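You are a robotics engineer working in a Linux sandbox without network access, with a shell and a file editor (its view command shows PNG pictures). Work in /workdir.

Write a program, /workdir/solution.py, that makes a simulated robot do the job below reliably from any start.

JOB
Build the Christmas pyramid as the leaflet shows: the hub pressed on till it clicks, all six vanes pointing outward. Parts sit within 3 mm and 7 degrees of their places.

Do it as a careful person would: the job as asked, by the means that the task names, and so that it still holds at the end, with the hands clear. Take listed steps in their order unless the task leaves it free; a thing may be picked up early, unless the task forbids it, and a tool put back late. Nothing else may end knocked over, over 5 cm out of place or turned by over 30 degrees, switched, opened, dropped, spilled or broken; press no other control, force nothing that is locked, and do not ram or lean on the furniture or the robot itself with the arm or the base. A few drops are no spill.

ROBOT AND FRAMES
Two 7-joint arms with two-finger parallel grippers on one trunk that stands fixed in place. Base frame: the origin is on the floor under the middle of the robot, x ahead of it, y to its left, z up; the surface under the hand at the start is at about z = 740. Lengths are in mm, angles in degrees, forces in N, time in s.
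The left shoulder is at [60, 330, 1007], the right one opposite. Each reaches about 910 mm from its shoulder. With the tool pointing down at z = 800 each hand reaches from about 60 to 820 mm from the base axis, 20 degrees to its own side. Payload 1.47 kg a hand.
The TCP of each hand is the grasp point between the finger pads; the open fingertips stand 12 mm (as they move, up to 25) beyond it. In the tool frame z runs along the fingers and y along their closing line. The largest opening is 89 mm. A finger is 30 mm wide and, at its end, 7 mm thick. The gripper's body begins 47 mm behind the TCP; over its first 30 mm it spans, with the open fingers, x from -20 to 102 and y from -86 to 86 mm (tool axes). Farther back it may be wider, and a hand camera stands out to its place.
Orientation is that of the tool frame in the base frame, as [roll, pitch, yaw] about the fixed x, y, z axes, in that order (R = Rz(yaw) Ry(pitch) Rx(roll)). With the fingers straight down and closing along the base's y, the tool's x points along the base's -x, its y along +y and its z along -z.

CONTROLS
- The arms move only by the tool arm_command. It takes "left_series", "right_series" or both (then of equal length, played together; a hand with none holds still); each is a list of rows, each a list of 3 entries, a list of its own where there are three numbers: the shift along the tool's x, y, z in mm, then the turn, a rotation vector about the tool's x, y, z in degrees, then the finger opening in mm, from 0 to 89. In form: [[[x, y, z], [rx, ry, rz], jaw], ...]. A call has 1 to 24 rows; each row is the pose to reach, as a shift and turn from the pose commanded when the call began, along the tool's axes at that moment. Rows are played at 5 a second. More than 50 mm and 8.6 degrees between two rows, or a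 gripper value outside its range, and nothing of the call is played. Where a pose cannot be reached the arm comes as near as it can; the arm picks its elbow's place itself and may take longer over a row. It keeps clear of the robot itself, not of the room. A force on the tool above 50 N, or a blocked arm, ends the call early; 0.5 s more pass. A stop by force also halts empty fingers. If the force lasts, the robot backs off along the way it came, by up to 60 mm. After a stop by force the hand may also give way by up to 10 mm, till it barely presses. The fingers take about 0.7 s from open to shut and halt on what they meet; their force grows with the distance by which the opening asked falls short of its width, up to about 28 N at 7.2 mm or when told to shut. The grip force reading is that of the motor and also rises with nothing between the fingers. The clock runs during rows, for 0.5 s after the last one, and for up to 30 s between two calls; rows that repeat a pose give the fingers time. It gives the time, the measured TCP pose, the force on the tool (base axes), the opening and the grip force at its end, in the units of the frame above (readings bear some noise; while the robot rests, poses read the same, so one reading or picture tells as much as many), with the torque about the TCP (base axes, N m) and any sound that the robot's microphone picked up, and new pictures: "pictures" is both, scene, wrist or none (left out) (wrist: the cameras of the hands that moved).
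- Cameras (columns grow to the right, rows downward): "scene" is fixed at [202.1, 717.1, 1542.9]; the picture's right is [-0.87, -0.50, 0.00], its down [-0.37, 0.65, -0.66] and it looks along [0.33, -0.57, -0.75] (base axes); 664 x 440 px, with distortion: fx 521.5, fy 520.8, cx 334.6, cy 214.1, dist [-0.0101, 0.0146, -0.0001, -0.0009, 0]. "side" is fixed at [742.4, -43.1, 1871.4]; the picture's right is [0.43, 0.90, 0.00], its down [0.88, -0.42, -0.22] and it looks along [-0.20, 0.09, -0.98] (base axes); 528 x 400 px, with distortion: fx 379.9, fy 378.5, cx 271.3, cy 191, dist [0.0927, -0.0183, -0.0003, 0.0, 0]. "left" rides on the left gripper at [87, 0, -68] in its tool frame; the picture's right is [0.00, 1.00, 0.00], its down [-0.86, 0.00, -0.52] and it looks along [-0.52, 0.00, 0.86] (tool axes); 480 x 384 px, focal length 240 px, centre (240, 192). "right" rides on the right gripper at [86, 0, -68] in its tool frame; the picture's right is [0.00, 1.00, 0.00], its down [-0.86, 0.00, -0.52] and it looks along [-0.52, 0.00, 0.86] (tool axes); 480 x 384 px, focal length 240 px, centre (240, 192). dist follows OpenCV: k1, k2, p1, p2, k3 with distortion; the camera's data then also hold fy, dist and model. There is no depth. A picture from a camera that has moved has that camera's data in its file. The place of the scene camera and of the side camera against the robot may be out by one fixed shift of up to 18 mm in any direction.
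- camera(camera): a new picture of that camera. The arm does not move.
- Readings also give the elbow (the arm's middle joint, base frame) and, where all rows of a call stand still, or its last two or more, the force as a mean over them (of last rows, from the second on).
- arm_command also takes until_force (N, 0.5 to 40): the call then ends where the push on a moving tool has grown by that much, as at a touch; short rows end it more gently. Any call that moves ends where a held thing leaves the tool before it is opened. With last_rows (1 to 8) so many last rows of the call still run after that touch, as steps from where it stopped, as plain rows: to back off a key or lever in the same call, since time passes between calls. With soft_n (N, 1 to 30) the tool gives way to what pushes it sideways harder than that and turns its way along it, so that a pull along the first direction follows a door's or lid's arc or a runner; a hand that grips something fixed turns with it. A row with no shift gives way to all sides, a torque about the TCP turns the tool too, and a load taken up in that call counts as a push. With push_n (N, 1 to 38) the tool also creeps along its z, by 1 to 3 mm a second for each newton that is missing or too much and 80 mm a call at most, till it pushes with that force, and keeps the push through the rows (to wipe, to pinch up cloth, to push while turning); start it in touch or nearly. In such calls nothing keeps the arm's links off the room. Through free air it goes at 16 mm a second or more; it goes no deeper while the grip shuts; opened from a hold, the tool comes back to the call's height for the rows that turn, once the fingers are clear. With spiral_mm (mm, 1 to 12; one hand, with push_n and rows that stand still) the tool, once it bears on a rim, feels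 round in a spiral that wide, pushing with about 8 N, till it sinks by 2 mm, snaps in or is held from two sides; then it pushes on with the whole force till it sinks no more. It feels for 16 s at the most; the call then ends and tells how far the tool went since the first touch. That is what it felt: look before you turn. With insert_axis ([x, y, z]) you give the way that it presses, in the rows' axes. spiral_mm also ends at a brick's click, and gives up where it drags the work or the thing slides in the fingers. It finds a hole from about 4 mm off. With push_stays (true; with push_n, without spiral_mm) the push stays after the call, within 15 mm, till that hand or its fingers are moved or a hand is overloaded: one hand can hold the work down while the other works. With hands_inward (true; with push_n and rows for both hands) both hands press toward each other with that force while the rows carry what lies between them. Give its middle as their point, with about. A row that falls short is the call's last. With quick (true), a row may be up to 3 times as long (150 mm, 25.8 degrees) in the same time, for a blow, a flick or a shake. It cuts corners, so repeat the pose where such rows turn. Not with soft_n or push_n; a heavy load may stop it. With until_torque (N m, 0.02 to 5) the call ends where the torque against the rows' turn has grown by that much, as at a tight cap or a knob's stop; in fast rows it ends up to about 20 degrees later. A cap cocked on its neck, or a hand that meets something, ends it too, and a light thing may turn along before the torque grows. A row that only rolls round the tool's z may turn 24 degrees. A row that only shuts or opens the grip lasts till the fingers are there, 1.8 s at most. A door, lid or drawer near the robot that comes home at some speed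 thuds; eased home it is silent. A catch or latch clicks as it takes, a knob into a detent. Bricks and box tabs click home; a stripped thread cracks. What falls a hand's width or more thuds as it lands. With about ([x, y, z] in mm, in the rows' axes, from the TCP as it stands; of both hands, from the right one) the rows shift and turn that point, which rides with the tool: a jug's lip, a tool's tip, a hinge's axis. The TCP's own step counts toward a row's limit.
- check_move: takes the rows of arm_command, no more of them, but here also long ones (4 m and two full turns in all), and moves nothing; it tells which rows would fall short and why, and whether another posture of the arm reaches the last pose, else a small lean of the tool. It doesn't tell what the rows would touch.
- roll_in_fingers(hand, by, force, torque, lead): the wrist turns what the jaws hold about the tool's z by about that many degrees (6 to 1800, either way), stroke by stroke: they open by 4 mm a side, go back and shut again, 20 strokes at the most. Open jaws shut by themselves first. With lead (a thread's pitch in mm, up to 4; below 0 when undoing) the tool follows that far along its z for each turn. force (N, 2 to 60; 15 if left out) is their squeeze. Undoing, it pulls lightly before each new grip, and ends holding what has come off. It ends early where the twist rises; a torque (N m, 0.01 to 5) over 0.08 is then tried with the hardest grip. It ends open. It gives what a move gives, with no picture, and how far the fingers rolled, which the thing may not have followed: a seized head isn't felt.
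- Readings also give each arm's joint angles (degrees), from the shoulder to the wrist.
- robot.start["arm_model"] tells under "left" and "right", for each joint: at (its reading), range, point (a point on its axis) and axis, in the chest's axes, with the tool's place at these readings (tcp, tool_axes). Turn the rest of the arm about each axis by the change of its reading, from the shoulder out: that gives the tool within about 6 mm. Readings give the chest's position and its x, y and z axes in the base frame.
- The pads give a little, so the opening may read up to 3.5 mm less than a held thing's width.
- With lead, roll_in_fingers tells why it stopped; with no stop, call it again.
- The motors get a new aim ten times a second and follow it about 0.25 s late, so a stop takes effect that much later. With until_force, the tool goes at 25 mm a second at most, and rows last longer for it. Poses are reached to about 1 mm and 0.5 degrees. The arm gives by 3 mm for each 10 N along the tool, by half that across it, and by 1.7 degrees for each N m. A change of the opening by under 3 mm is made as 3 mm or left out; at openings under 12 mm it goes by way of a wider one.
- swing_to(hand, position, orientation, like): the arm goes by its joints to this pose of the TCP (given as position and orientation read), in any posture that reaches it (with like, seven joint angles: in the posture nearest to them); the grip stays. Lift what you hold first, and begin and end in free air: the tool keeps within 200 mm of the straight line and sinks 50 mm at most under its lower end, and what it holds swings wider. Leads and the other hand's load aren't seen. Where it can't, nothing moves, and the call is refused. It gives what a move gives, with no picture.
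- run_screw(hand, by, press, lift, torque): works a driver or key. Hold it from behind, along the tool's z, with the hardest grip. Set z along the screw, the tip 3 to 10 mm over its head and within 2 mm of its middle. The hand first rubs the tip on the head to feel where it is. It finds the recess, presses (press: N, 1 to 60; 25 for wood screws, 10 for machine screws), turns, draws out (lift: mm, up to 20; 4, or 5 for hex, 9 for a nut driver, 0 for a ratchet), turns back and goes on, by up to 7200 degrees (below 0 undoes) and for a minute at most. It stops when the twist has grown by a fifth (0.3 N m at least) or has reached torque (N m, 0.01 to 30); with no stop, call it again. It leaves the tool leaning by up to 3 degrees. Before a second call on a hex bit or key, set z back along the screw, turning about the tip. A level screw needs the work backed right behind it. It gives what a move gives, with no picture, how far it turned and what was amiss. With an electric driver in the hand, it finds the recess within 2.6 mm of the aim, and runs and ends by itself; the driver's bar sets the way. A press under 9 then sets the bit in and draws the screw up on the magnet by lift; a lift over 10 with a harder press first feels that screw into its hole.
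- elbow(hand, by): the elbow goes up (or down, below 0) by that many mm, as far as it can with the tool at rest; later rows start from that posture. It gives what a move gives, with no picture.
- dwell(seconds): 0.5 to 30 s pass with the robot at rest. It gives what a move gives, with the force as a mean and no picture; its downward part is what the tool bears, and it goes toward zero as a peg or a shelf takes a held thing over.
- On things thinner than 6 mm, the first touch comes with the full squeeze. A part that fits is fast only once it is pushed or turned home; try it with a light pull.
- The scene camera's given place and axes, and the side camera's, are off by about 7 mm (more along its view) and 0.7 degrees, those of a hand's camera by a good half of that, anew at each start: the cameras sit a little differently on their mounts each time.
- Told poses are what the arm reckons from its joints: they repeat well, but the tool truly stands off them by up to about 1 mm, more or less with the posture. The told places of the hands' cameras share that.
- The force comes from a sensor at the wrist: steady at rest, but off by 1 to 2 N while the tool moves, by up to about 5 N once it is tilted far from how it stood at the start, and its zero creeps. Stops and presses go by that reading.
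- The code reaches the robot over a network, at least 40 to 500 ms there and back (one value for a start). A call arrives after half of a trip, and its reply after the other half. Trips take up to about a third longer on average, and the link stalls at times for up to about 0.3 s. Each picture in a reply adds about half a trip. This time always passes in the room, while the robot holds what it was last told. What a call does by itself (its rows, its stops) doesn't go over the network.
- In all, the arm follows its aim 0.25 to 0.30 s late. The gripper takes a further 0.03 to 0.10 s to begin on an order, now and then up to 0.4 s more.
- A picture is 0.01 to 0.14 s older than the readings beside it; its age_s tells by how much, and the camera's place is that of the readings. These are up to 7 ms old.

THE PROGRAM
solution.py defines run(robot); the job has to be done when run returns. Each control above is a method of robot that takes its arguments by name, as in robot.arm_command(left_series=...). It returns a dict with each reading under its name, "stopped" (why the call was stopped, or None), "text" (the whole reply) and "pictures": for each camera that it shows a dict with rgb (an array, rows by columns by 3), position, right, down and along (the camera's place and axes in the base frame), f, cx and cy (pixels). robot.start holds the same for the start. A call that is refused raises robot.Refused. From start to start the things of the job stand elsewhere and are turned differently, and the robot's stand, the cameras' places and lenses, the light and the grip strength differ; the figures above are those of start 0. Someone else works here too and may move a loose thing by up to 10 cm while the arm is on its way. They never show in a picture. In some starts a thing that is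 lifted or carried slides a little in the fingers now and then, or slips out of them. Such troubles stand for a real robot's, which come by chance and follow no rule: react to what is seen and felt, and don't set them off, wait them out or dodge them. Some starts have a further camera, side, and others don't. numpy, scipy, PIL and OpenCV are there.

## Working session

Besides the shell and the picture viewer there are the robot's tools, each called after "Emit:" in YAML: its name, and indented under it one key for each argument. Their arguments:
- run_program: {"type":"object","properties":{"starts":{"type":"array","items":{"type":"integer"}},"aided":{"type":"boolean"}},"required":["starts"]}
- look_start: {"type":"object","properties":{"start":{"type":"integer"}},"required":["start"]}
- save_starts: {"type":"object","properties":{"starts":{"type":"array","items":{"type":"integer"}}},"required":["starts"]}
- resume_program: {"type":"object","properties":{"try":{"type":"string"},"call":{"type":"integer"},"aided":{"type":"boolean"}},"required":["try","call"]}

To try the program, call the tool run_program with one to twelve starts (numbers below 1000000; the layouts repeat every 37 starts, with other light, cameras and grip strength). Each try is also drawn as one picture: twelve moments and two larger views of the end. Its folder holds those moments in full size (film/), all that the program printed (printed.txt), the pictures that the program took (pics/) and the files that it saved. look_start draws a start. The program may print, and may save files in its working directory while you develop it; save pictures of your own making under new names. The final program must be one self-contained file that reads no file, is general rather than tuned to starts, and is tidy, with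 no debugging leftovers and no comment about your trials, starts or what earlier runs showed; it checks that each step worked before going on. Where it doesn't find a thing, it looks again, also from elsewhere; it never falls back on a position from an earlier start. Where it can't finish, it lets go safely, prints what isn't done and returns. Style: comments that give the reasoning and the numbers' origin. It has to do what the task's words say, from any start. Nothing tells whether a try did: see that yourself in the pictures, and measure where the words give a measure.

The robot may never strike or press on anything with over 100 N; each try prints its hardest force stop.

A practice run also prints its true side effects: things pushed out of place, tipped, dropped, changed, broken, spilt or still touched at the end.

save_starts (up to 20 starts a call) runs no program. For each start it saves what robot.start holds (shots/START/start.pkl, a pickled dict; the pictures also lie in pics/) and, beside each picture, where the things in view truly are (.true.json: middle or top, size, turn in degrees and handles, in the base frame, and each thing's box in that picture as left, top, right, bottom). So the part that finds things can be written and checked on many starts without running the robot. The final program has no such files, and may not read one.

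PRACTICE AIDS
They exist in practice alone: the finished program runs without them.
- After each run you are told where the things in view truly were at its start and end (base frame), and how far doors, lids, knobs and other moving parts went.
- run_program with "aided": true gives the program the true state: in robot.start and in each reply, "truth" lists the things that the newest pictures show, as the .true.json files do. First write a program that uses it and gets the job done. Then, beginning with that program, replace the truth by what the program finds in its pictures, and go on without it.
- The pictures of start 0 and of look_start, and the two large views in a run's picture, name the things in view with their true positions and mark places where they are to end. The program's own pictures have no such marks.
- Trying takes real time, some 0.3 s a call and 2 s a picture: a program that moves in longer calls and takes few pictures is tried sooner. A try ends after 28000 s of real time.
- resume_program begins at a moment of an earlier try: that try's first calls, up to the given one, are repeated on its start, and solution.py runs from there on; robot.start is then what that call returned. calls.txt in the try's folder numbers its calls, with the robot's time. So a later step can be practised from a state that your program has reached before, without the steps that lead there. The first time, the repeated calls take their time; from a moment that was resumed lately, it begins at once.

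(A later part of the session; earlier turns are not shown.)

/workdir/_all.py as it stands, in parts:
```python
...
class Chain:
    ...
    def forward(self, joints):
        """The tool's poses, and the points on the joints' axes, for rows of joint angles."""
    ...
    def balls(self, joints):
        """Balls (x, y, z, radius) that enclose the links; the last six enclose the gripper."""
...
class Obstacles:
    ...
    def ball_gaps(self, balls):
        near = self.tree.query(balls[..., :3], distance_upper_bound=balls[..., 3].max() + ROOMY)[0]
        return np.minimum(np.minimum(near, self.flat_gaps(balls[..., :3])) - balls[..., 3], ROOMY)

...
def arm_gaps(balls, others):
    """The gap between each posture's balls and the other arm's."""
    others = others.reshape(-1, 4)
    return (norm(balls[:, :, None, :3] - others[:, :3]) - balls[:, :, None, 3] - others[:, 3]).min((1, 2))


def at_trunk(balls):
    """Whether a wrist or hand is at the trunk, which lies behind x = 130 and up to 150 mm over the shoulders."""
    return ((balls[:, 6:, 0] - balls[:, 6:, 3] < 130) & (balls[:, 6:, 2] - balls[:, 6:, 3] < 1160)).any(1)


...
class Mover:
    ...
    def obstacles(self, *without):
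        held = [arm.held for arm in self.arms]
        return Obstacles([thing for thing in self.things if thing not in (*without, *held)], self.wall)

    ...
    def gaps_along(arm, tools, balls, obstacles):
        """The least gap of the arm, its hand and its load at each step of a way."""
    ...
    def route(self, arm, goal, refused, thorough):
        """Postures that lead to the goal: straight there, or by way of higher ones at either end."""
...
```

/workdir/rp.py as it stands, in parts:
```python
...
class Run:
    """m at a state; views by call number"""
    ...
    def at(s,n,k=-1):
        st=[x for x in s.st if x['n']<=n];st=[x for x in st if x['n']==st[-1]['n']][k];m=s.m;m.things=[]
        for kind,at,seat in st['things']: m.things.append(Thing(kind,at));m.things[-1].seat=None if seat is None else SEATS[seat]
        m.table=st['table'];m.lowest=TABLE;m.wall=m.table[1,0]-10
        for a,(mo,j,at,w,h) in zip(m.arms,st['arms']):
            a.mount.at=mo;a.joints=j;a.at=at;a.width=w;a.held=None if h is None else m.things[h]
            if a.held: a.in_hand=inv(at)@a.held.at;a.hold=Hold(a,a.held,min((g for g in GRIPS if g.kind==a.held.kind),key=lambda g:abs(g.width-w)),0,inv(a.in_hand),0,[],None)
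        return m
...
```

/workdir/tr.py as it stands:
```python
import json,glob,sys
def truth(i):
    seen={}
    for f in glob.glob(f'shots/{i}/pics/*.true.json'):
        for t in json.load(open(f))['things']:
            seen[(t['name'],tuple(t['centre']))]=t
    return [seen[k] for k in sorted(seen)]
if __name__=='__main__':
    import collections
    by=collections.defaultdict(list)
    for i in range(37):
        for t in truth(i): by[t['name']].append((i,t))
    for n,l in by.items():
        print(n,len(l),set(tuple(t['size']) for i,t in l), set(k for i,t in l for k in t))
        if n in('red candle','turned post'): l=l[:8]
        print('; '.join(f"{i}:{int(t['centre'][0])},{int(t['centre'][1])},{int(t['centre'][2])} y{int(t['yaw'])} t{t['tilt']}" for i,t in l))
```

```bash
cd /workdir; export OMP_NUM_THREADS=1 OPENBLAS_NUM_THREADS=1; cat > q70.py <<'E'
from rp import *
import time
R=Run('036_start200');m=R.at(813)
L,Rt=m.arms
print(L.joints,L.chain.low,L.chain.high,L.width)
b=L.chain.balls(L.joints);print(np.round(b[0]))
print('trunk',at_trunk(b),'apart',arm_gaps(b,Rt.chain.balls(Rt.joints)))
ob=m.obstacles()
print('gaps',m.gaps_along(L,L.chain.forward([L.joints])[0],b,ob),np.round(ob.ball_gaps(b)))
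home=m.home(L);print(home)
way=np.linspace(L.joints,home,30);tools,balls=L.chain.forward(way)[0],L.chain.balls(way)
print(np.round(m.gaps_along(L,tools,balls,ob)));print(at_trunk(balls)*1);print(np.round(tools[:,:3,3]))
t=time.time();print(m.route(L,home,[],True),time.time()-t)
E
python q70.py; grep -n "" runs/036_start200/log.txt | sed -n 268,300p | cut -c1-200; cat src/p4*.py | head -260
```

```text
[ 168.1   24.8 -113.7  135.9   70.8    9.9   47. ] [-165.  -52. -165.    7. -165.  -70. -165.] [165. 108. 165. 160. 165. 140. 165.] 88.9
[[  28.  306. 1103.   70.]
 [  -4.  282. 1199.   70.]
 [ -32.  261. 1282.   70.]
 [  16.  217. 1257.   66.]
 [  64.  172. 1232.   66.]
 [ 112.  127. 1207.   66.]
 [ 160.   82. 1182.   66.]
 [ 208.   37. 1157.   66.]
 [ 266.   59. 1201.   52.]
 [ 293.   31. 1170.   48.]
 [ 318.    6. 1141.   52.]
 [ 342.  -31. 1107.   60.]
 [ 398.  -71. 1104.   48.]
 [ 355.  -40. 1039.   48.]
 [ 401.  -81. 1043.   50.]
 [ 419.   30. 1086.   30.]]
trunk [ True] apart [267.7]
gaps [28.] [[20. 20. 20. 20. 20. 20. 20. 20. 20. 20. 20. 20. 20. 20. 20. 20.]]
[-19.9  -31.06  -4.44 122.62   3.47  75.52  -5.  ]
[28. 28. 28. 28. 28. 28. 28. 28. 28. 28. 28. 28. 28. 28. 28. 28. 28. 28. 28. 28. 28. 28. 28. 28. 28. 28. 28. 28. 28. 28.]
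[1 1 0 0 0 0 0 0 0 0 0 0 0 0 0 0 0 0 0 0 0 0 0 0 0 0 0 0 0 0]
[[ 404.  -83. 1040.]
 [ 420.  -72. 1017.]
 [ 434.  -60.  996.]
 [ 446.  -47.  977.]
 [ 457.  -33.  960.]
 [ 466.  -19.  946.]
 [ 474.   -4.  934.]
 [ 481.   10.  926.]
 [ 488.   25.  920.]
 [ 493.   40.  917.]
 [ 498.   56.  917.]
 [ 503.   72.  919.]
 [ 508.   88.  924.]
 [ 512.  106.  930.]
 [ 516.  124.  939.]
 [ 519.  144.  950.]
 [ 521.  164.  961.]
 [ 522.  186.  974.]
 [ 522.  209.  987.]
 [ 520.  233. 1001.]
 [ 517.  258. 1015.]
 [ 512.  283. 1029.]
 [ 504.  308. 1044.]
 [ 495.  333. 1057.]
 [ 484.  358. 1071.]
 [ 471.  383. 1083.]
 [ 456.  407. 1096.]
 [ 439.  429. 1108.]
 [ 420.  450. 1119.]
 [ 400.  470. 1130.]]
None 1.8753833770751953
268:757 line_up off [ 0.4 -0.2 5.4] [ 0.5 -0.4 -0. ]
269:760 lower to -2.0 got 0.4 [ 0.4 -0.5 2.9]
270:763 work [0.95 0.8 ] slip [ 0.8 0.1 2.5 -0.1 -1.5 -0.5] h 0.1
271:768 seated merit 0.76 [ 0.1 -1.3 0.5] [-2.3 3.3 0.8]
272:768 vane t=1067 cpu 127 4.2 lw9l-90t8(0.4,0.6)=>rw2l-30t60(1.0,0.6) [ 475. -273. 750.] tilt 86
273:776 confirm vane merit 0.91 moved 0.6
274:776 [0.96 0.86] [ 474.7 -272.7 749.4] tilt 86.1
275:779 reach_in short 0.7 [-0.6 -0.6 -0.5]
276:780 pinch width 8.8 of 8.8 [-0.7 -0.6 -0.5]
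277:784 held merit 0.90 [-0.1 0.1 0.1 0.6 0.5 -0.1] width 8.8
278:784 deliver 3.3 lw9l-90t8(0.0,0.0)=>rw2l-30t60(1.0,0.8)
279:793 held merit 0.92 [ 0.1 0.2 -0.2 0.4 0.4 -0.2] width 8.8
280:797 taker sees 0.92 [ 0. 0.2 0.5 0.1 0. -0. ]
281:800 reach_in short 0.7 [-0.3 -0.2 -0.2]
282:801 pinch width 2.4 of 2.4 [-0.1 -0.1 0.1]
283:808 held merit 0.92 [-0.1 -0. -0.3 -0.1 -0.3 0. ] width 2.4
284:808 deliver 0.9 rw2l-30t92(0.0,0.0)-rw2l-30t60(0.0,0.9)
285:810 MISHAP the right arm finds no clear way
286:813 held merit 0.89 [-0.1 -0.1 -0. 0.1 0.3 0.3] width 2.4
287:813 deliver 0.8 rw2l-30t14(0.0,0.0)-rw2l-30t60(0.0,0.8)
288:814 MISHAP the right arm finds no clear way
289:816 held merit 0.90 [-0.1 -0.1 -0. 0.1 0.3 0.3] width 2.4
290:816 deliver 0.8 rw2l-30t14(0.0,0.0)-rw2l-30t60(0.0,0.8)
291:817 MISHAP the right arm finds no clear way
292:819 held merit 0.90 [-0.1 -0.1 -0. 0.1 0.3 0.3] width 2.4
293:819 deliver 0.8 rw2l-30t14(0.0,0.0)-rw2l-30t60(0.0,0.8)
294:820 MISHAP the right arm finds no clear way
295:822 held merit 0.90 [-0.1 -0.1 -0. 0.1 0.3 0.3] width 2.4
296:822 deliver 0.8 rw2l-30t14(0.0,0.0)-rw2l-30t60(0.0,0.8)
297:823 MISHAP the right arm finds no clear way
298:825 held merit 0.90 [-0.1 -0.1 -0. 0.1 0.3 0.3] width 2.4
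299:825 lay_down at [516. -20. 754.]
300:827 MISHAP the right arm finds no clear way

# ---------------------------------------------------------------------------------------------
# Arms
# ---------------------------------------------------------------------------------------------

OPEN = 89.0  # the fingers' widest opening


def dot(a, b):
    return (a * b).sum(-1)


def wrap(degrees):
    return (degrees + 180) % 360 - 180


class Chain:
    """One arm's kinematics in the base frame. Each of its axes is square to the next."""

    def __init__(self, start, side):
        model = start['arm_model'][side]
        moved = pose(start['chest position'], np.transpose(start['chest axes']))
        self.axes, self.points = np.zeros((2, 7, 3))
        for j, (reading, axis, point) in enumerate(zip(model['at'], unit(model['axis']), np.array(model['point']))):
            self.axes[j], self.points[j] = moved[:3, :3] @ axis, apply(moved, point)
            moved = moved @ turn(-reading * axis, point)
        self.tool = moved @ pose(model['tcp'], np.transpose(model['tool_axes']))
        self.shoulder = self.points[0]
        # A margin of 10 degrees leaves room for the robot's own choice of elbow during rows. The
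        # tighter bounds on the elbow and the wrist keep the arm from folding onto itself. That on
        # the shoulder keeps the upper arm from leaning far back, where swing_to picks other postures.
        self.low, self.high = (np.array(model['range']) + [10, -10]).T
        self.low[[1, 5]], self.high[[3, 5]] = (-52, -70), (160, 140)
        self.zero = self.angles(self.axes)
        self.last = np.arange(self.low[6], self.high[6] + 1, 5.0)
        self.back = np.array([inv(self.tool) @ turn(-a * self.axes[6], self.points[6]) for a in self.last])

    def angles(self, axes):
        """Each of the first six joints' angles, as the turn from the axis before to the axis after."""
        before = np.concatenate([np.broadcast_to(self.axes[1], axes[..., :1, :].shape), axes[..., :5, :]], -2)
        after = axes[..., 1:, :]
        return np.degrees(np.arctan2(dot(np.cross(before, after), axes[..., :6, :]), dot(before, after)))

    def forward(self, joints):
        """The tool's poses, and the points on the joints' axes, for rows of joint angles."""
        moved, points = np.tile(np.eye(4), (len(joints), 1, 1)), []
        for axis, point, degrees in zip(self.axes, self.points, np.transpose(joints)):
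            points.append(moved[:, :3, :3] @ point + moved[:, :3, 3])
            step = np.tile(np.eye(4), (len(joints), 1, 1))
            step[:, :3, :3] = Rotation.from_rotvec(np.outer(degrees, axis), degrees=True).as_matrix()
            step[:, :3, 3] = point - step[:, :3, :3] @ point
            moved = moved @ step
        return moved @ self.tool, np.stack(points, 1)

    def postures(self, tools):
        """All postures for the tool poses: whose each is, its joint angles, and how awkward it is.

        With the last joint's angle chosen, the wrist's place and axis are known. The distance from
        the shoulder gives the elbow's angle, and the arm's plane follows since the forearm is square
        to the wrist's axis. Vectors in the arm's plane are written as complex numbers.
        """
        last, back = self.last, self.back
        line = (tools[:, None, :3] @ (back @ np.r_[self.points[5], 1])[..., None])[..., 0] - self.shoulder
        wrist = (tools[:, None, :3, :3] @ (back[:, :3, :3] @ self.axes[5])[..., None])[..., 0]
        plane = self.axes[2] + 1j * np.cross(self.axes[3], self.axes[2])
        upper, fore = (self.points[3] - self.shoulder) @ plane, (self.points[5] - self.points[3]) @ plane
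        # The last 8 mm of the reach are left unused: there the elbow is nearly straight.
        spare = abs(upper) + abs(fore) - 8 - norm(line)
        owner, which = np.nonzero((spare > 0) & (norm(line) > 150))
        line, wrist, spare = line[owner, which], wrist[owner, which], spare[owner, which]
        bend = np.arccos((dot(line, line) - abs(upper) ** 2 - abs(fore) ** 2) / (2 * abs(upper * fore)))
        elbow = np.exp(1j * (np.angle(upper / fore) + bend))
        pointing = np.exp(-1j * np.angle(upper + fore * elbow))
        third, fifth = pointing, (self.axes[4] @ plane) * elbow * pointing
        line = unit(line)
        across = wrist - dot(wrist, line)[:, None] * line
        cosine = -fifth.real / fifth.imag * dot(wrist, line) / np.maximum(norm(across), 1e-9)
        found = []
        keep = np.flatnonzero(np.abs(cosine) < 1)
        line, across, cosine = line[keep], unit(across[keep]), cosine[keep, None]
        for way in (1, -1):
            side = cosine * across + way * np.sqrt(1 - cosine ** 2) * np.cross(line, across)
            upper_axis, fore_axis, arm = (c.real[:, None] * line + c.imag[:, None] * side
                                          for c in (third[keep], fifth[keep], upper * pointing[keep]))
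            # The elbow belongs above the line from the shoulder to the wrist.
            raised = dot(unit(arm - dot(arm, line)[:, None] * line), unit(Z - line[:, 2:] * line))
            for flip in (1, -1):
                axes = np.stack([np.broadcast_to(self.axes[0], line.shape),
                                 flip * unit(np.cross(self.axes[0], upper_axis)), upper_axis, np.cross(line, side),
                                 fore_axis, wrist[keep], tools[owner[keep], :3, :3] @ (self.axes[6] @ self.tool[:3, :3])], 1)
                joints = np.c_[wrap(self.angles(axes) - self.zero), last[which[keep]]]
                margin = np.minimum(joints - self.low, self.high - joints).min(1)
                awkward = (3 * (1 - raised) + (joints[:, 2] / 110) ** 2 + (joints[:, 4] / 130) ** 2
                           + 0.8 * ramp(joints[:, 5], -25, -65) + ramp(margin, 25, 0) ** 2 + 1.5 * ramp(spare[keep], 40, 0) ** 2)
                good = (margin >= 0) & (raised > 0.1)
                found.append((owner[keep][good], joints[good], awkward[good]))
        return map(np.concatenate, zip(*found))

    def solve(self, tools, like, effort=1.0):
        """For each pose the best posture and its cost, which is infinite where there is none.

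        Turning a joint 200 degrees away from `like` costs `effort`.
        """
        tools = np.reshape(tools, (-1, 4, 4))
        like = np.broadcast_to(like, (len(tools), 7))
        best, costs = np.array(like), np.full(len(tools), np.inf)
        for first in range(0, len(tools), 500):
            owner, joints, cost = self.postures(tools[first:first + 500])
            owner = owner + first
            cost = cost + effort * norm(joints - like[owner]) / 200
            order = np.lexsort((cost, owner))
            order = order[np.unique(owner[order], return_index=True)[1]]
            best[owner[order]], costs[owner[order]] = joints[order], cost[order]
        return best, costs

    def balls(self, joints):
        """Balls (x, y, z, radius) that enclose the links; the last six enclose the gripper."""
        tools, points = self.forward(np.reshape(joints, (-1, 7)))
        shoulder, elbow, wrist = points[:, 0], points[:, 3], points[:, 5]
        balls = [(shoulder + share * (elbow - shoulder), 70) for share in (0.35, 0.7, 1)]
        balls += [(elbow + share * (wrist - elbow), 66) for share in (0.2, 0.4, 0.6, 0.8, 1)]
        balls += [(tools[:, :3] @ (*place, 1), radius) for place, radius in (
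            ((0, 0, -255), 52), ((0, 0, -205), 48),
            ((0, 0, -160), 52), ((-8, 0, -105), 60), ((0, 42, -50), 48), ((0, -42, -50), 48), ((0, 0, -5), 50),
            ((90, 0, -84), 30))]
        return np.stack([np.c_[centre, np.full(len(centre), radius)] for centre, radius in balls], 1)


class Mishap(Exception):
    """A step did not go as planned; the job goes on from whatever is then seen."""


class Arm:
    """One arm: its latest readings, its moves, and what it holds."""

    def __init__(self, robot, side):
        self.robot, self.side = robot, side
        self.chain = Chain(robot.start, side)
        self.cloth = np.full(3, 128.0)  # the table's colour in this hand's pictures
        self.jaw, self.last_move, self.clicked = OPEN, None, False
        self.held, self.hold = None, None  # the thing in the fingers, and the plan for it
        self.in_hand, self.gripped = None, None  # its pose in the tool as last measured, and as it was gripped
        self.unslid = None  # where it seems to have slid since: its pose before that
        self.mishaps = 0  # since it was gripped
        self.read(robot.start)
        # The camera's told place on the hand is off by some 4 mm and 0.4 degrees, says the task.
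        told = robot.start['pictures'][side]
        camera = frame(told['position'], told['down'], told['along'])
        self.mount = Body(None, inv(self.at) @ camera, (5, 5, 5, 0.4, 0.4, 0.4), pose())

    def read(self, reply):
        side = self.side
        self.at = pose(reply[f'{side}_position'],
                       Rotation.from_euler('xyz', reply[f'{side}_orientation'], degrees=True).as_matrix())
        self.joints = np.array(reply[f'{side}_joint angles'])
        self.width = reply[f'{side}_width']
        self.force = np.array(reply.get(f'{side}_mean force', reply[f'{side}_force']))
        self.stopped = reply['stopped']
        self.clicked = self.clicked or any(word in str(reply.get('heard')) for word in ('snap', 'click'))
        if self.held:
            self.held.at = self.at @ self.in_hand
        if self.stopped or reply.get('heard'): log('   !', self.side[0], 'touch' if 'as much as was asked' in str(self.stopped) else str(self.stopped)[:90], reply.get('heard', ''))

    def rows(self, poses, **options):
        """Plays the poses as rows. They count from the measured pose, so a steady lag cancels."""
        if self.last_move == 'swing':
            self.settle()
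        steps = [inv(self.at) @ at for at in poses]
        series = [[step[:3, 3].tolist(), rotvec(step).tolist(), float(self.jaw)] for step in steps]
        self.read(self.robot.arm_command(**{f'{self.side}_series': series}, pictures='none', **options))
        self.last_move = 'rows'

    def move(self, *goals, step=25.0, rest=1, **options):
        """Moves along straight lines through the goals, `step` mm a row; a stop ends the move."""
        poses, last = [], self.at
        for goal in goals:
            distance, degrees = apart(last, goal)
            count = int(max(distance / step, degrees / 7)) + 1
            poses += [between(last, goal, (k + 1) / count) for k in range(count)]
            last = goal
        poses += [last] * rest
        for part in np.array_split(poses, (len(poses) + 23) // 24):
            self.rows(part, **options)
            if self.stopped:
                return

    def come_down(self, goal):
        """Comes to a pose from above, in two calls.

        The joints stick, which leaves the tool up to 0.8 mm short. The first call takes up that
        slack the way that the second call, and any move on downward, will need it.
        """
        if self.at[2, 3] < goal[2, 3] + 4.5:
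            self.move(pose(6 * Z) @ goal, step=3)
        for height in (2.5, 0):
            self.move(pose(height * Z) @ goal, step=4)

    def shift(self, by, **options):
        self.move(pose(by) @ self.at, **options)

    def set_jaw(self, opening):
        self.jaw = opening
        self.rows([self.at] * 2)

    def swing(self, joints, goal=None):
        goal = self.chain.forward([joints])[0][0] if goal is None else goal
        self.read(self.robot.swing_to(
            hand=self.side, position=goal[:3, 3].tolist(), like=np.asarray(joints).tolist(),
            orientation=Rotation.from_matrix(goal[:3, :3]).as_euler('xyz', degrees=True).tolist()))
        self.last_move = 'swing'

    def settle(self):
        """A swing returns while the tool still has about a millimetre to go, and rows with half of that."""
        if self.last_move:
            stopped = self.stopped
            self.read(self.robot.dwell(seconds=0.5))
            self.last_move, self.stopped = None, stopped

    @property
    def emptied(self):
        """Whether the fingers have shut further than the part lets them."""
        return self.width < 0.35 * self.hold.grip.width

    def screens(self, tool=None):
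        opening = round(self.width)
        return [(shape, self.at if tool is None else tool) for shape in (pads(opening), links(opening))]
```

```bash
cd /workdir; grep -n "at_trunk" src/*.py; ls src; wc -l src/*.py; grep -n "def finish" -A48 src/p8*.py; grep -n "def lay_down" -A60 src/p*.py | cut -d- -f3- | head -90
```

```text
src/p5_motion.py:67:def at_trunk(balls):
src/p5_motion.py:151:        if apart_by.min() < min(ARMS_APART, apart_by[0] - 1) or at_trunk(balls)[1:].any():
src/p7_plan.py:238:        if obstacles.ball_gaps(balls[:, :-6]).min() < 0 or at_trunk(balls).any():
src/p7_plan.py:433:            if apart_by > ARMS_APART and all(obstacles.ball_gaps(own).min() > 15 and not at_trunk(own).any() for own in balls):
p0_head.py
p1_geometry.py
p2_models.py
p3_vision.py
p3b_search.py
p4_arm.py
p5_motion.py
p6_stock.py
p7_plan.py
p8_skills.py
    21 src/p0_head.py
   216 src/p1_geometry.py
   121 src/p2_models.py
   293 src/p3_vision.py
   293 src/p3b_search.py
   227 src/p4_arm.py
   322 src/p5_motion.py
   443 src/p6_stock.py
   630 src/p7_plan.py
   789 src/p8_skills.py
  3355 total
766:    def finish(self):
767-        """Puts down what is still held, and takes the hands away."""
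768-        self.keep_over = None
769-        for _, arm in itertools.product(range(3), self.arms):  # putting down may fail, like any other step
770-            if arm.held:
771-                with suppress(Exception):
772-                    self.recover()
773-                    if arm.held:
774-                        self.lay_down(arm)
775-        for arm in self.arms:
776-            with suppress(Exception):
777-                self.back_off(arm)
778-                self.park(arm)
779-
780-
781-def run(robot):
782-    builder = Builder(robot)
783-    done = builder.build()
784-    builder.finish()
785-    log('END', done)
786-    if done and not builder.undone():
787-        print('The pyramid is built.')
788-    else:
789-        print('Not done:', ', '.join(builder.undone()) or 'the last check of the pyramid')
src/p8_skills.py:294:    def lay_down(self, arm):
        """Puts the held part on the table, so that it can be taken another way."""
        part, hold = arm.held, self.resting_place(arm)
        if hold is None:
            raise Mishap(f'there is no room to put the {part.kind} down')
        log('  lay_down at', np.round(hold.end.at[:3, 3]))
        self.make_room(arm, hold.end.postures)
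        self.travel(arm, hold.end.postures[2], hold.end.top)
        self.check_held(arm)
        tool = hold.end.at @ inv(arm.in_hand)
        arm.move(pose(6 * Z) @ tool, step=6, until_force=TOUCH)
        if not arm.stopped:
            arm.shift((TABLE - 3 - apply(part.at, part.shape.points)[:, 2].min()) * Z, step=0.8, until_force=TOUCH - 1)
        self.let_go(arm, hold.grip.opening, hold.end.way_out)
        part.stays_free = True

    def nudge(self, part, shift, arm, tool, ready, postures):
        """Pushes a part that cannot be gripped to where it has more room. It may roll, so it is sought again."""
        planned = self.resting(part)
        log('nudge', part.kind, arm.side, np.round(shift), 'tilt %.0f' % angle(tool[:3, 2], -Z), np.round(part.middle))
        self.preset(arm, 0)
        self.make_room(arm, postures)
        self.travel(arm, postures[1], ready)
        self.confirm(part, self.snap(arm))
        if differ(part.kind, self.resting(part), planned) < 4 and not self.any_pick([part]):
            tool = pose(part.middle - apply(planned, part.shape.middle)) @ tool
            if self.reach_in(arm, tool, -tool[:3, 2]):
                arm.shift(shift, step=2.5, until_force=TOUCH + 1)
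                log('  pushed', np.round((arm.at - tool)[:3, 3]), np.round(arm.force, 1))
                part.at = pose((arm.at - tool)[:3, 3]) @ part.at
                arm.shift(-3 * unit(shift), step=2)
                arm.shift(-BACK * tool[:3, 2], step=8)
            self.forget(part)

    def close_in(self, hold, thing):
        """Brings the open fingers round a handle on a built thing, which is measured once more on the way."""
        arm, end, planned = hold.arm, hold.end, thing.at
        self.trying = hold
        self.preset(arm, hold.grip.opening)
        self.make_room(arm, end.postures)
        self.travel(arm, end.postures[1], end.ready)
        view = self.snap(arm)
        self.check_supports([thing], self.measure([view], [thing], COARSE))
        self.check_neighbours([view], thing.middle)
        if not self.reach_in(arm, thing.at @ inv(planned) @ end.tool, end.way_out):
            raise Mishap(f'the fingers met something on their way to the {thing.kind}')

    def drag_base(self, hold, shift):
        """Slides the base by one of its cups. It may turn on the way, so it is sought again afterwards."""
        arm, base = hold.arm, self.built('base')[0]
        log('drag', np.round(shift), _sh(hold))
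        self.close_in(hold, base)
        if self.pinch(arm, CUP):
            start = arm.at
            arm.shift(shift, step=2.5, until_force=15)
            log('  dragged', np.round((arm.at - start)[:3, 3]), np.round(arm.force, 1))
            self.update(base, pose((arm.at - start)[:3, 3]) @ base.at)
        self.let_go(arm, CUP.opening, hold.end.way_out)
        self.last_seen = base.middle
```

```bash
cd /workdir; sed -n 1,293p src/p8_skills.py
```

```text
# ---------------------------------------------------------------------------------------------
# Picking up, handing over, putting in
# ---------------------------------------------------------------------------------------------

TOUCH = 4.0  # a push of this much is a touch; the sensor errs by up to 2 N while the tool moves
# Where else to try a hole than where it is seen. The parts' chamfers catch it from about 1.2 mm off.
HOPS = [0 * Z] * 2 + [1.4 * heading(a) for a in (0, 180, 90, 270)] + [2.4 * heading(a) for a in (45, 225, 135, 315)]
# The doubt of a held part's pose, along and about the tool's axes. If it slides, it does so in the pads' plane.
FIRM, SLID = (0.6, 0.4, 0.6, 0.7, 0.9, 0.7), (3, 0.7, 3, 1.5, 7, 1.5)


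class Picker(Planner):
    """The moves that take a part into the fingers, each with the looks that go with it."""

    def lose(self, part, why):
        """Gives up a part's believed place, so that it is sought again."""
        self.forget(part)
        raise Mishap(f'the {part.kind} {why}')

    def check_neighbours(self, views, place):
        """Someone may have moved a thing, perhaps into the hand's way, so all round a place is checked."""
        self.review(views, square_round(place, 180), sure=False)
        if self.last_seen is not None:
            raise Mishap('something is no longer where it was')

    def check_supports(self, things, bodies):
        """Doubts a built thing whose outline is in view but does not lie on edges."""
        for thing, body in zip(things, bodies):
            if body.support < 0.3 and body.length > 120 and self.doubted.count(thing) < 2:
                self.last_seen = thing.middle
                self.doubted.append(thing)
                raise Mishap(f'the {thing.kind} is not where it was')

    def confirm(self, part, view):
        """Measures a loose part in a new view. Its older views count too, as long as they agree."""
        screens = screens_of(self.things, part)
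        fresh = max((fit([view], [self.body_of(part)], screens, reaches, spacing=3)[0] for reaches in (FINE, COARSE)), key=merit)
        log('  confirm', part.kind, 'merit %.2f' % merit(fresh), 'moved %.1f' % differ(part.kind, fresh.at, part.at))
        # Before a ground of its own colour a part shows few edges; they will do if they are where they were.
        unmoved, others = differ(part.kind, fresh.at, part.at) < 2.5, [thing for thing in self.things if thing is not part]
        if not (unmoved and merit(fresh) > 0.7 or self.shows(part.kind, fresh, [view], others, 0.2 if unmoved else 0.35)):
            self.forget(part)
            if part.kind == 'spindle':
                # If it has tipped, there is no time for a search.
                self.find_creeping([view], np.clip(square_round(part.middle, 200), *self.table))
                self.last_seen = self.last_seen if self.missing('spindle') else None
            raise Mishap(f'the {part.kind} is not where it was')
        agree = differ(part.kind, fresh.at, part.at) < 7
        part.views = [view, *part.views[:4]] if agree else [view]
        bodies = [fit(part.views, [self.body_of(Thing(part.kind, at))], screens, FINE, slack=0.6, spacing=3)[0]
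                  for at in ([fresh.at] if part.close else [fresh.at, *look_alikes(part.kind, fresh.at)])]
        # A look-alike has to be clearly better than the pose that earlier views have chosen.
        body = max(bodies, key=lambda body: merit(body) + 0.03 * (body is bodies[0]))
        log('   ', np.round([merit(b) for b in bodies], 2), np.round(apply(body.at, part.shape.middle), 1), 'tilt %.1f' % angle(body.at[:3, 2], Z))
        part.at = body.at

    def follow(self, part, arm, lead):
        """Measures a creeping spindle in two pictures, and takes the pose that it will have `lead` seconds later."""
        def fitted(view, at):
            return fit([view], [Body(part.shape, at, (6, 6, 6, 4, 4, 5))], screens_of(self.things, part), COARSE)[0]

        way, views, times = heading(azimuth(part.at[:3, 2])), [], []
        arm.settle()
        for pause in (0.5, 2.0):
            times.append(self.robot.dwell(seconds=pause)['t'])
            views.append(self.snap(arm))
        guesses = [pose(far * way) @ part.at for far in range(-36, 40 if part.close else 170, 12)]
        first = max((fitted(views[0], at) for at in guesses), key=merit)
        second = fitted(views[1], first.at)
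        speed = (second.at - first.at)[:3, 3] @ way / (times[1] - times[0])
        log('  follow %.2f %.2f speed %.2f' % (merit(first), merit(second), speed), np.round(second.at[:3, 3], 1), np.round(apart(part.at, second.at), 1), 't', times[1])
        if merit(second) < 0.5:
            self.lose(part, 'is not where it was')
        part.at = pose(np.clip(speed, 0, 2.5) * lead * way) @ second.at

    def waylay(self, hold):
        """As get_ready, for a creeping spindle: the plan is made for where it will be when the hand is there."""
        arm, part, end = hold.arm, hold.part, hold.end
        if not part.close:
            self.fly_high()
            eyes = eyes_round(part.middle, (260, 320, 380), (45, 65, 85))
            self.look_or_clear(arm, eyes, part.middle, norm(eyes - end.ready[:3, 3]) / 100)
            self.keep_over = None
            self.follow(part, arm, lead=20)
            part.close = True
            return False
        self.travel(arm, end.postures[1], end.ready)
        self.follow(part, arm, lead=7)
        distance, degrees = apart(part.at, end.at)
        return distance < 30 and degrees < 20 and self.obstacles(part).hand_gap(part.at @ hold.grasp, hold.grip.opening) > -1

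    def get_ready(self, hold):
        """Brings the open hand before the part and measures it. Tells whether the plan still fits."""
        arm, part, end = hold.arm, hold.part, hold.end
        part.at = planned = end.at @ inv(hold.roll)
        self.preset(arm, hold.grip.opening)
        self.make_room(arm, end.postures)
        if part.creeps:
            return self.waylay(hold)
        if not part.close:
            eyes = eyes_round(part.middle, (130 + part.shape.radius,), (45, 65, 85))
            # Seen end on, a part shows little of itself.
            costs = (0.7 * off_square(eyes, part.middle, (end.ready @ arm.mount.at)[:3, 3])
                     + 3 * ramp(np.abs(unit(eyes - part.middle) @ part.at[:3, 2]), 0.88, 1))
            view = self.look_from(arm, eyes, part.middle, costs, sights=apply(part.at, part.shape.centres),
                                  hand_side=-0.7 * end.tool[:3, 0])
            if view:
                self.confirm(part, view)
                self.check_neighbours([view], part.middle)
        if differ(part.kind, part.at, planned) < 6:
            self.travel(arm, end.postures[1], end.ready)
            self.confirm(part, self.snap(arm))
        part.close = True
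        return (differ(part.kind, part.at, planned) < 6 and apart(part.at, planned)[1] < 20
                and self.obstacles(part).hand_gap(self.resting(part) @ hold.roll @ hold.grasp, hold.grip.opening) > -1)

    @staticmethod
    def reach_in(arm, tool, way_out):
        """Brings the open fingers round a part, slowly for the last 5 mm. Tells whether they got there."""
        start = arm.at
        arm.move(pose(max((start - tool)[:3, 3] @ way_out - 5, 20) * way_out) @ tool)
        arm.move(pose(5 * way_out) @ tool, step=5, until_force=TOUCH + 2)
        if not arm.stopped:
            arm.move(tool, step=1.2, until_force=TOUCH)
        short = apart(arm.at, tool)[0]
        log('  reach_in short %.1f' % short, np.round(arm.force, 1))
        if short > 2.5:
            arm.move(start)
        elif arm.stopped:
            arm.shift(0.6 * way_out)
        return short <= 2.5

    @staticmethod
    def pinch(arm, grip):
        """Shuts the fingers. Tells whether they halt at the part's width, less what the pads give."""
        arm.set_jaw(0)
        log('  pinch width %.1f of %.1f' % (arm.width, grip.width), np.round(arm.force, 1))
        return max(grip.width - 3.5, 0.35 * grip.width) < arm.width < grip.width + 2.5

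    @staticmethod
    def take(hold, part):
        """Notes the part as held. The fingers have drawn it into their middle plane."""
        arm = hold.arm
        in_hand = inv(arm.at) @ part.at @ hold.roll
        in_hand = pose(-apply(in_hand, hold.grip.patch.mean(0))[1] * Y) @ in_hand
        arm.held, arm.hold, arm.mishaps = part, hold, 0
        arm.in_hand, arm.gripped, arm.unslid = in_hand, in_hand, None
        part.at, part.seat, part.square = arm.at @ in_hand, None, False

    def pick_up(self, hold):
        """Grips a measured part, lifts it straight out of its hole or off the table, and measures it in the fingers."""
        arm, part, end = hold.arm, hold.part, hold.end
        part.close, part.views = False, []
        if not self.reach_in(arm, part.at @ hold.roll @ hold.grasp, end.way_out):
            raise Mishap(f'the fingers met something on their way to the {part.kind}')
        if not self.pinch(arm, hold.grip):
            self.let_go(arm, hold.grip.opening, end.way_out)
            raise Mishap(f'the fingers missed the {part.kind}')
        self.take(hold, part)
        arm.shift(20 * Z, step=4)
        arm.shift((end.rise - 20) * Z)
        self.check_held(arm)

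    @staticmethod
    def let_go(arm, opening, way_out):
        arm.held = None
        arm.set_jaw(opening)
        arm.shift(BACK * way_out, step=8)

    @staticmethod
    def held_body(arm, doubt, at=None):
        """The held part as a body to measure: as it was gripped, or else as it is guessed to be."""
        guess = arm.at @ arm.gripped if at is None else at
        body = Body(arm.held.shape, guess, doubt, inv(guess) @ arm.at @ pose((fingertip(arm.width) - 10) * Z))
        body.at = arm.held.at if at is None else at
        body.shape_in = lambda view: None if view.earlier else body.shape
        return body

    def check_fingers(self, arm):
        if arm.emptied:
            part, arm.held = arm.held, None
            self.lose(part, 'has slipped out of the fingers')

    def measure(self, views, things, reaches, arm=None, doubt=1.0):
        """Measures built things together, and with them the part that an arm holds. Returns the bodies."""
        def attempt(held, reaches, doubt):
            return fit(views, [self.body_of(thing, doubt) for thing in things] + held, screens, reaches, slack, spacing=3)

        def held(doubt=FIRM):
            return [self.held_body(arm, doubt)] if arm else []

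        def again(in_hand):
            guesses = [*map(copy, bodies[:-1]), self.held_body(arm, FIRM, arm.at @ in_hand)]
            return fit(views, guesses, screens, FINE, slack, spacing=3)

        screens = screens_of(self.things, *things, arm and arm.held)
        slack = [0.3 if view.mount is views[0].mount else 1.0 for view in views]
        bodies = attempt(held(), reaches, doubt)
        if min(map(merit, bodies[:len(things)]), default=1) < 0.65:
            # A touch may have tipped a support as far as the play in its hole lets it.
            bodies = max(bodies, attempt(held(), WIDE, 2.0), key=lambda found: sum(map(merit, found)) + 0.05 * (found is bodies))
        if arm and merit(bodies[-1]) < 0.75:
            # A long reach may have caught on a crease in the part, which a short one from its gripped pose won't.
            bodies = max(bodies, again(arm.gripped), key=lambda found: merit(found[-1]))
        if arm and arm.unslid is not None:
            # A background of the part's own colour can feign a slide, which a better picture takes back.
            back = again(arm.unslid)
            if merit(back[-1]) > merit(bodies[-1]) + 0.04:
                log('  UNSLID %.2f -> %.2f' % (merit(bodies[-1]), merit(back[-1])))
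                bodies, arm.gripped, arm.unslid = back, arm.unslid, arm.gripped
        if arm and merit(bodies[-1]) < 0.7:
            # That the part has slid is believed only if it makes a clearly better fit.
            slid = attempt(held(SLID), COARSE, 1.5)
            if merit(slid[-1]) < 0.65:
                # Among so many guesses a short outline finds some edges by chance, so it takes a long one.
                sought = attempt([self.seek_in_fingers(arm, views)], FINE, 1.5)
                if sought[-1].length > 120 and merit(sought[-1]) > merit(slid[-1]):
                    slid = sought
            if merit(slid[-1]) > max(merit(bodies[-1]) + 0.17, 0.5):
                log('  SLID %.2f -> %.2f' % (merit(bodies[-1]), merit(slid[-1])), np.round(slid[-1].strayed(), 1))
                bodies, arm.gripped, arm.unslid = slid, inv(arm.at) @ slid[-1].at, arm.gripped
        for thing, body in zip(things, bodies):
            if merit(body) > 0.35:
                self.update(thing, body.at)
        if arm and merit(bodies[-1]) > 0.35:
            arm.held.at, arm.in_hand = bodies[-1].at, inv(arm.at) @ bodies[-1].at
        return bodies

    def seek_in_fingers(self, arm, views):
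        """The best fit of the held part from many guesses of how it has slid, or swung about the pads.

        Small slides are all tried by their edges. Of the large ones, only those are that leave some
        of the gripped patch between the pads, and cover most of the part's colour.
        """
        def slides(xs, zs, degrees):
            moves = [pose((x, 0, z)) @ turn(a * Y, (tip - 10) * Z) for x, z, a in itertools.product(xs, zs, degrees)]
            return np.array(moves) @ arm.gripped

        part, tip, bodies = arm.held, fingertip(arm.width), []
        others, shown = [thing for thing in self.things if thing is not part], [view for view in views if not view.earlier]
        large = slides(range(-15, 16, 3), range(-6, 22, 3), range(-150, 151, 6))
        patch = arm.hold.grip.patch[::2] @ large[:, :3, :3].transpose(0, 2, 1) + large[:, None, :3, 3]
        large = arm.at @ large[((np.abs(patch[..., 0]) < 16) & (np.abs(patch[..., 2] - tip + 19) < 20)).any(1)]
        maps, guesses = [evidence(view, MAIN_COLOUR[part.kind], others) for view in shown], []
        for at in large[np.argsort(-cover(part.kind, large[:, :3, :3], large[:, :3, 3], shown, maps))[:100]]:
            if len(guesses) < 8 and all(differ(part.kind, at, other) > 6 for other in guesses):
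                guesses.append(at)
        for at in [*guesses, *arm.at @ slides((-6, 0, 6), (0, 7), (-30, -14, 0, 14, 30))]:
            bodies += fit(views, [self.held_body(arm, SLID, at)], screens_of(others), (12, 7, 3, 2), slack=1.0, spacing=5)
        # Of two good fits, the one that accounts for more of the picture is the better.
        return max(bodies, key=lambda body: body.support * body.length / (body.length + 100))

    def check_held(self, arm, views=None):
        """Makes sure that the part is still in the fingers, and measures it there."""
        self.check_fingers(arm)
        body = self.measure(views or [self.snap(arm)], [], FINE, arm)[0]
        log('  held merit %.2f' % merit(body), np.round(body.strayed(), 1), 'width %.1f' % arm.width)
        if merit(body) < 0.3:
            # A stop halts empty fingers, so they are told once more to shut.
            arm.set_jaw(0)
            self.check_fingers(arm)

    def hand_over(self, giver, place, meeting):
        """The taker measures the part in the giver's fingers and grips it; only then does the giver let go."""
        taker, part, grip = place.arm, giver.held, giver.hold.grip
        self.make_room(giver, meeting.postures[0])
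        self.travel(giver, meeting.postures[0][0], meeting.tools[0][0])
        self.preset(taker, place.grip.opening)
        self.travel(taker, meeting.postures[1][1], meeting.tools[1][1], others_yield=False)
        self.check_held(giver, [self.snap(giver), self.snap(taker)])
        distance, degrees = apart(part.at @ meeting.grasp, meeting.tools[1][0])
        if distance > 20 or degrees > 20 or not self.hands_fit(giver.at, grip, part.at @ meeting.grasp, place.grip, 1.2):
            raise Mishap(f'the {part.kind} has slid, and the other hand needs a new way to it')
        taker.move(part.at @ meeting.grasp @ pose(-40 * Z))
        # Now the part is measured as the taker reckons, which is not quite as the giver does.
        body = fit([self.snap(taker), self.snap(giver)], [Body(part.shape, part.at, (3, 3, 3, 1.5, 1.5, 1.5))],
                   screens_of(self.things, part), COARSE, slack=1.2)[0]
        log('  taker sees %.2f' % merit(body), np.round(body.strayed(), 1))
        tool = body.at @ meeting.grasp
        taken = merit(body) > 0.35 and self.reach_in(taker, tool, -tool[:3, 2]) and self.pinch(taker, place.grip)
        leaver, opening = (giver, grip.release) if taken else (taker, place.grip.opening)
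        if taken:
            giver.held, part.at = None, body.at
            self.take(place, part)
        if leaver.jaw != opening:
            leaver.set_jaw(opening)
        leaver.move(leaver.at @ pose(-30 * Z), step=6, rest=0)
        leaver.move(leaver.at @ pose((30 - STAND_OFF) * Z))
        if not taken:
            raise Mishap(f'the other hand did not get hold of the {part.kind}')
        self.check_held(taker, [self.snap(taker), self.snap(giver)])
```

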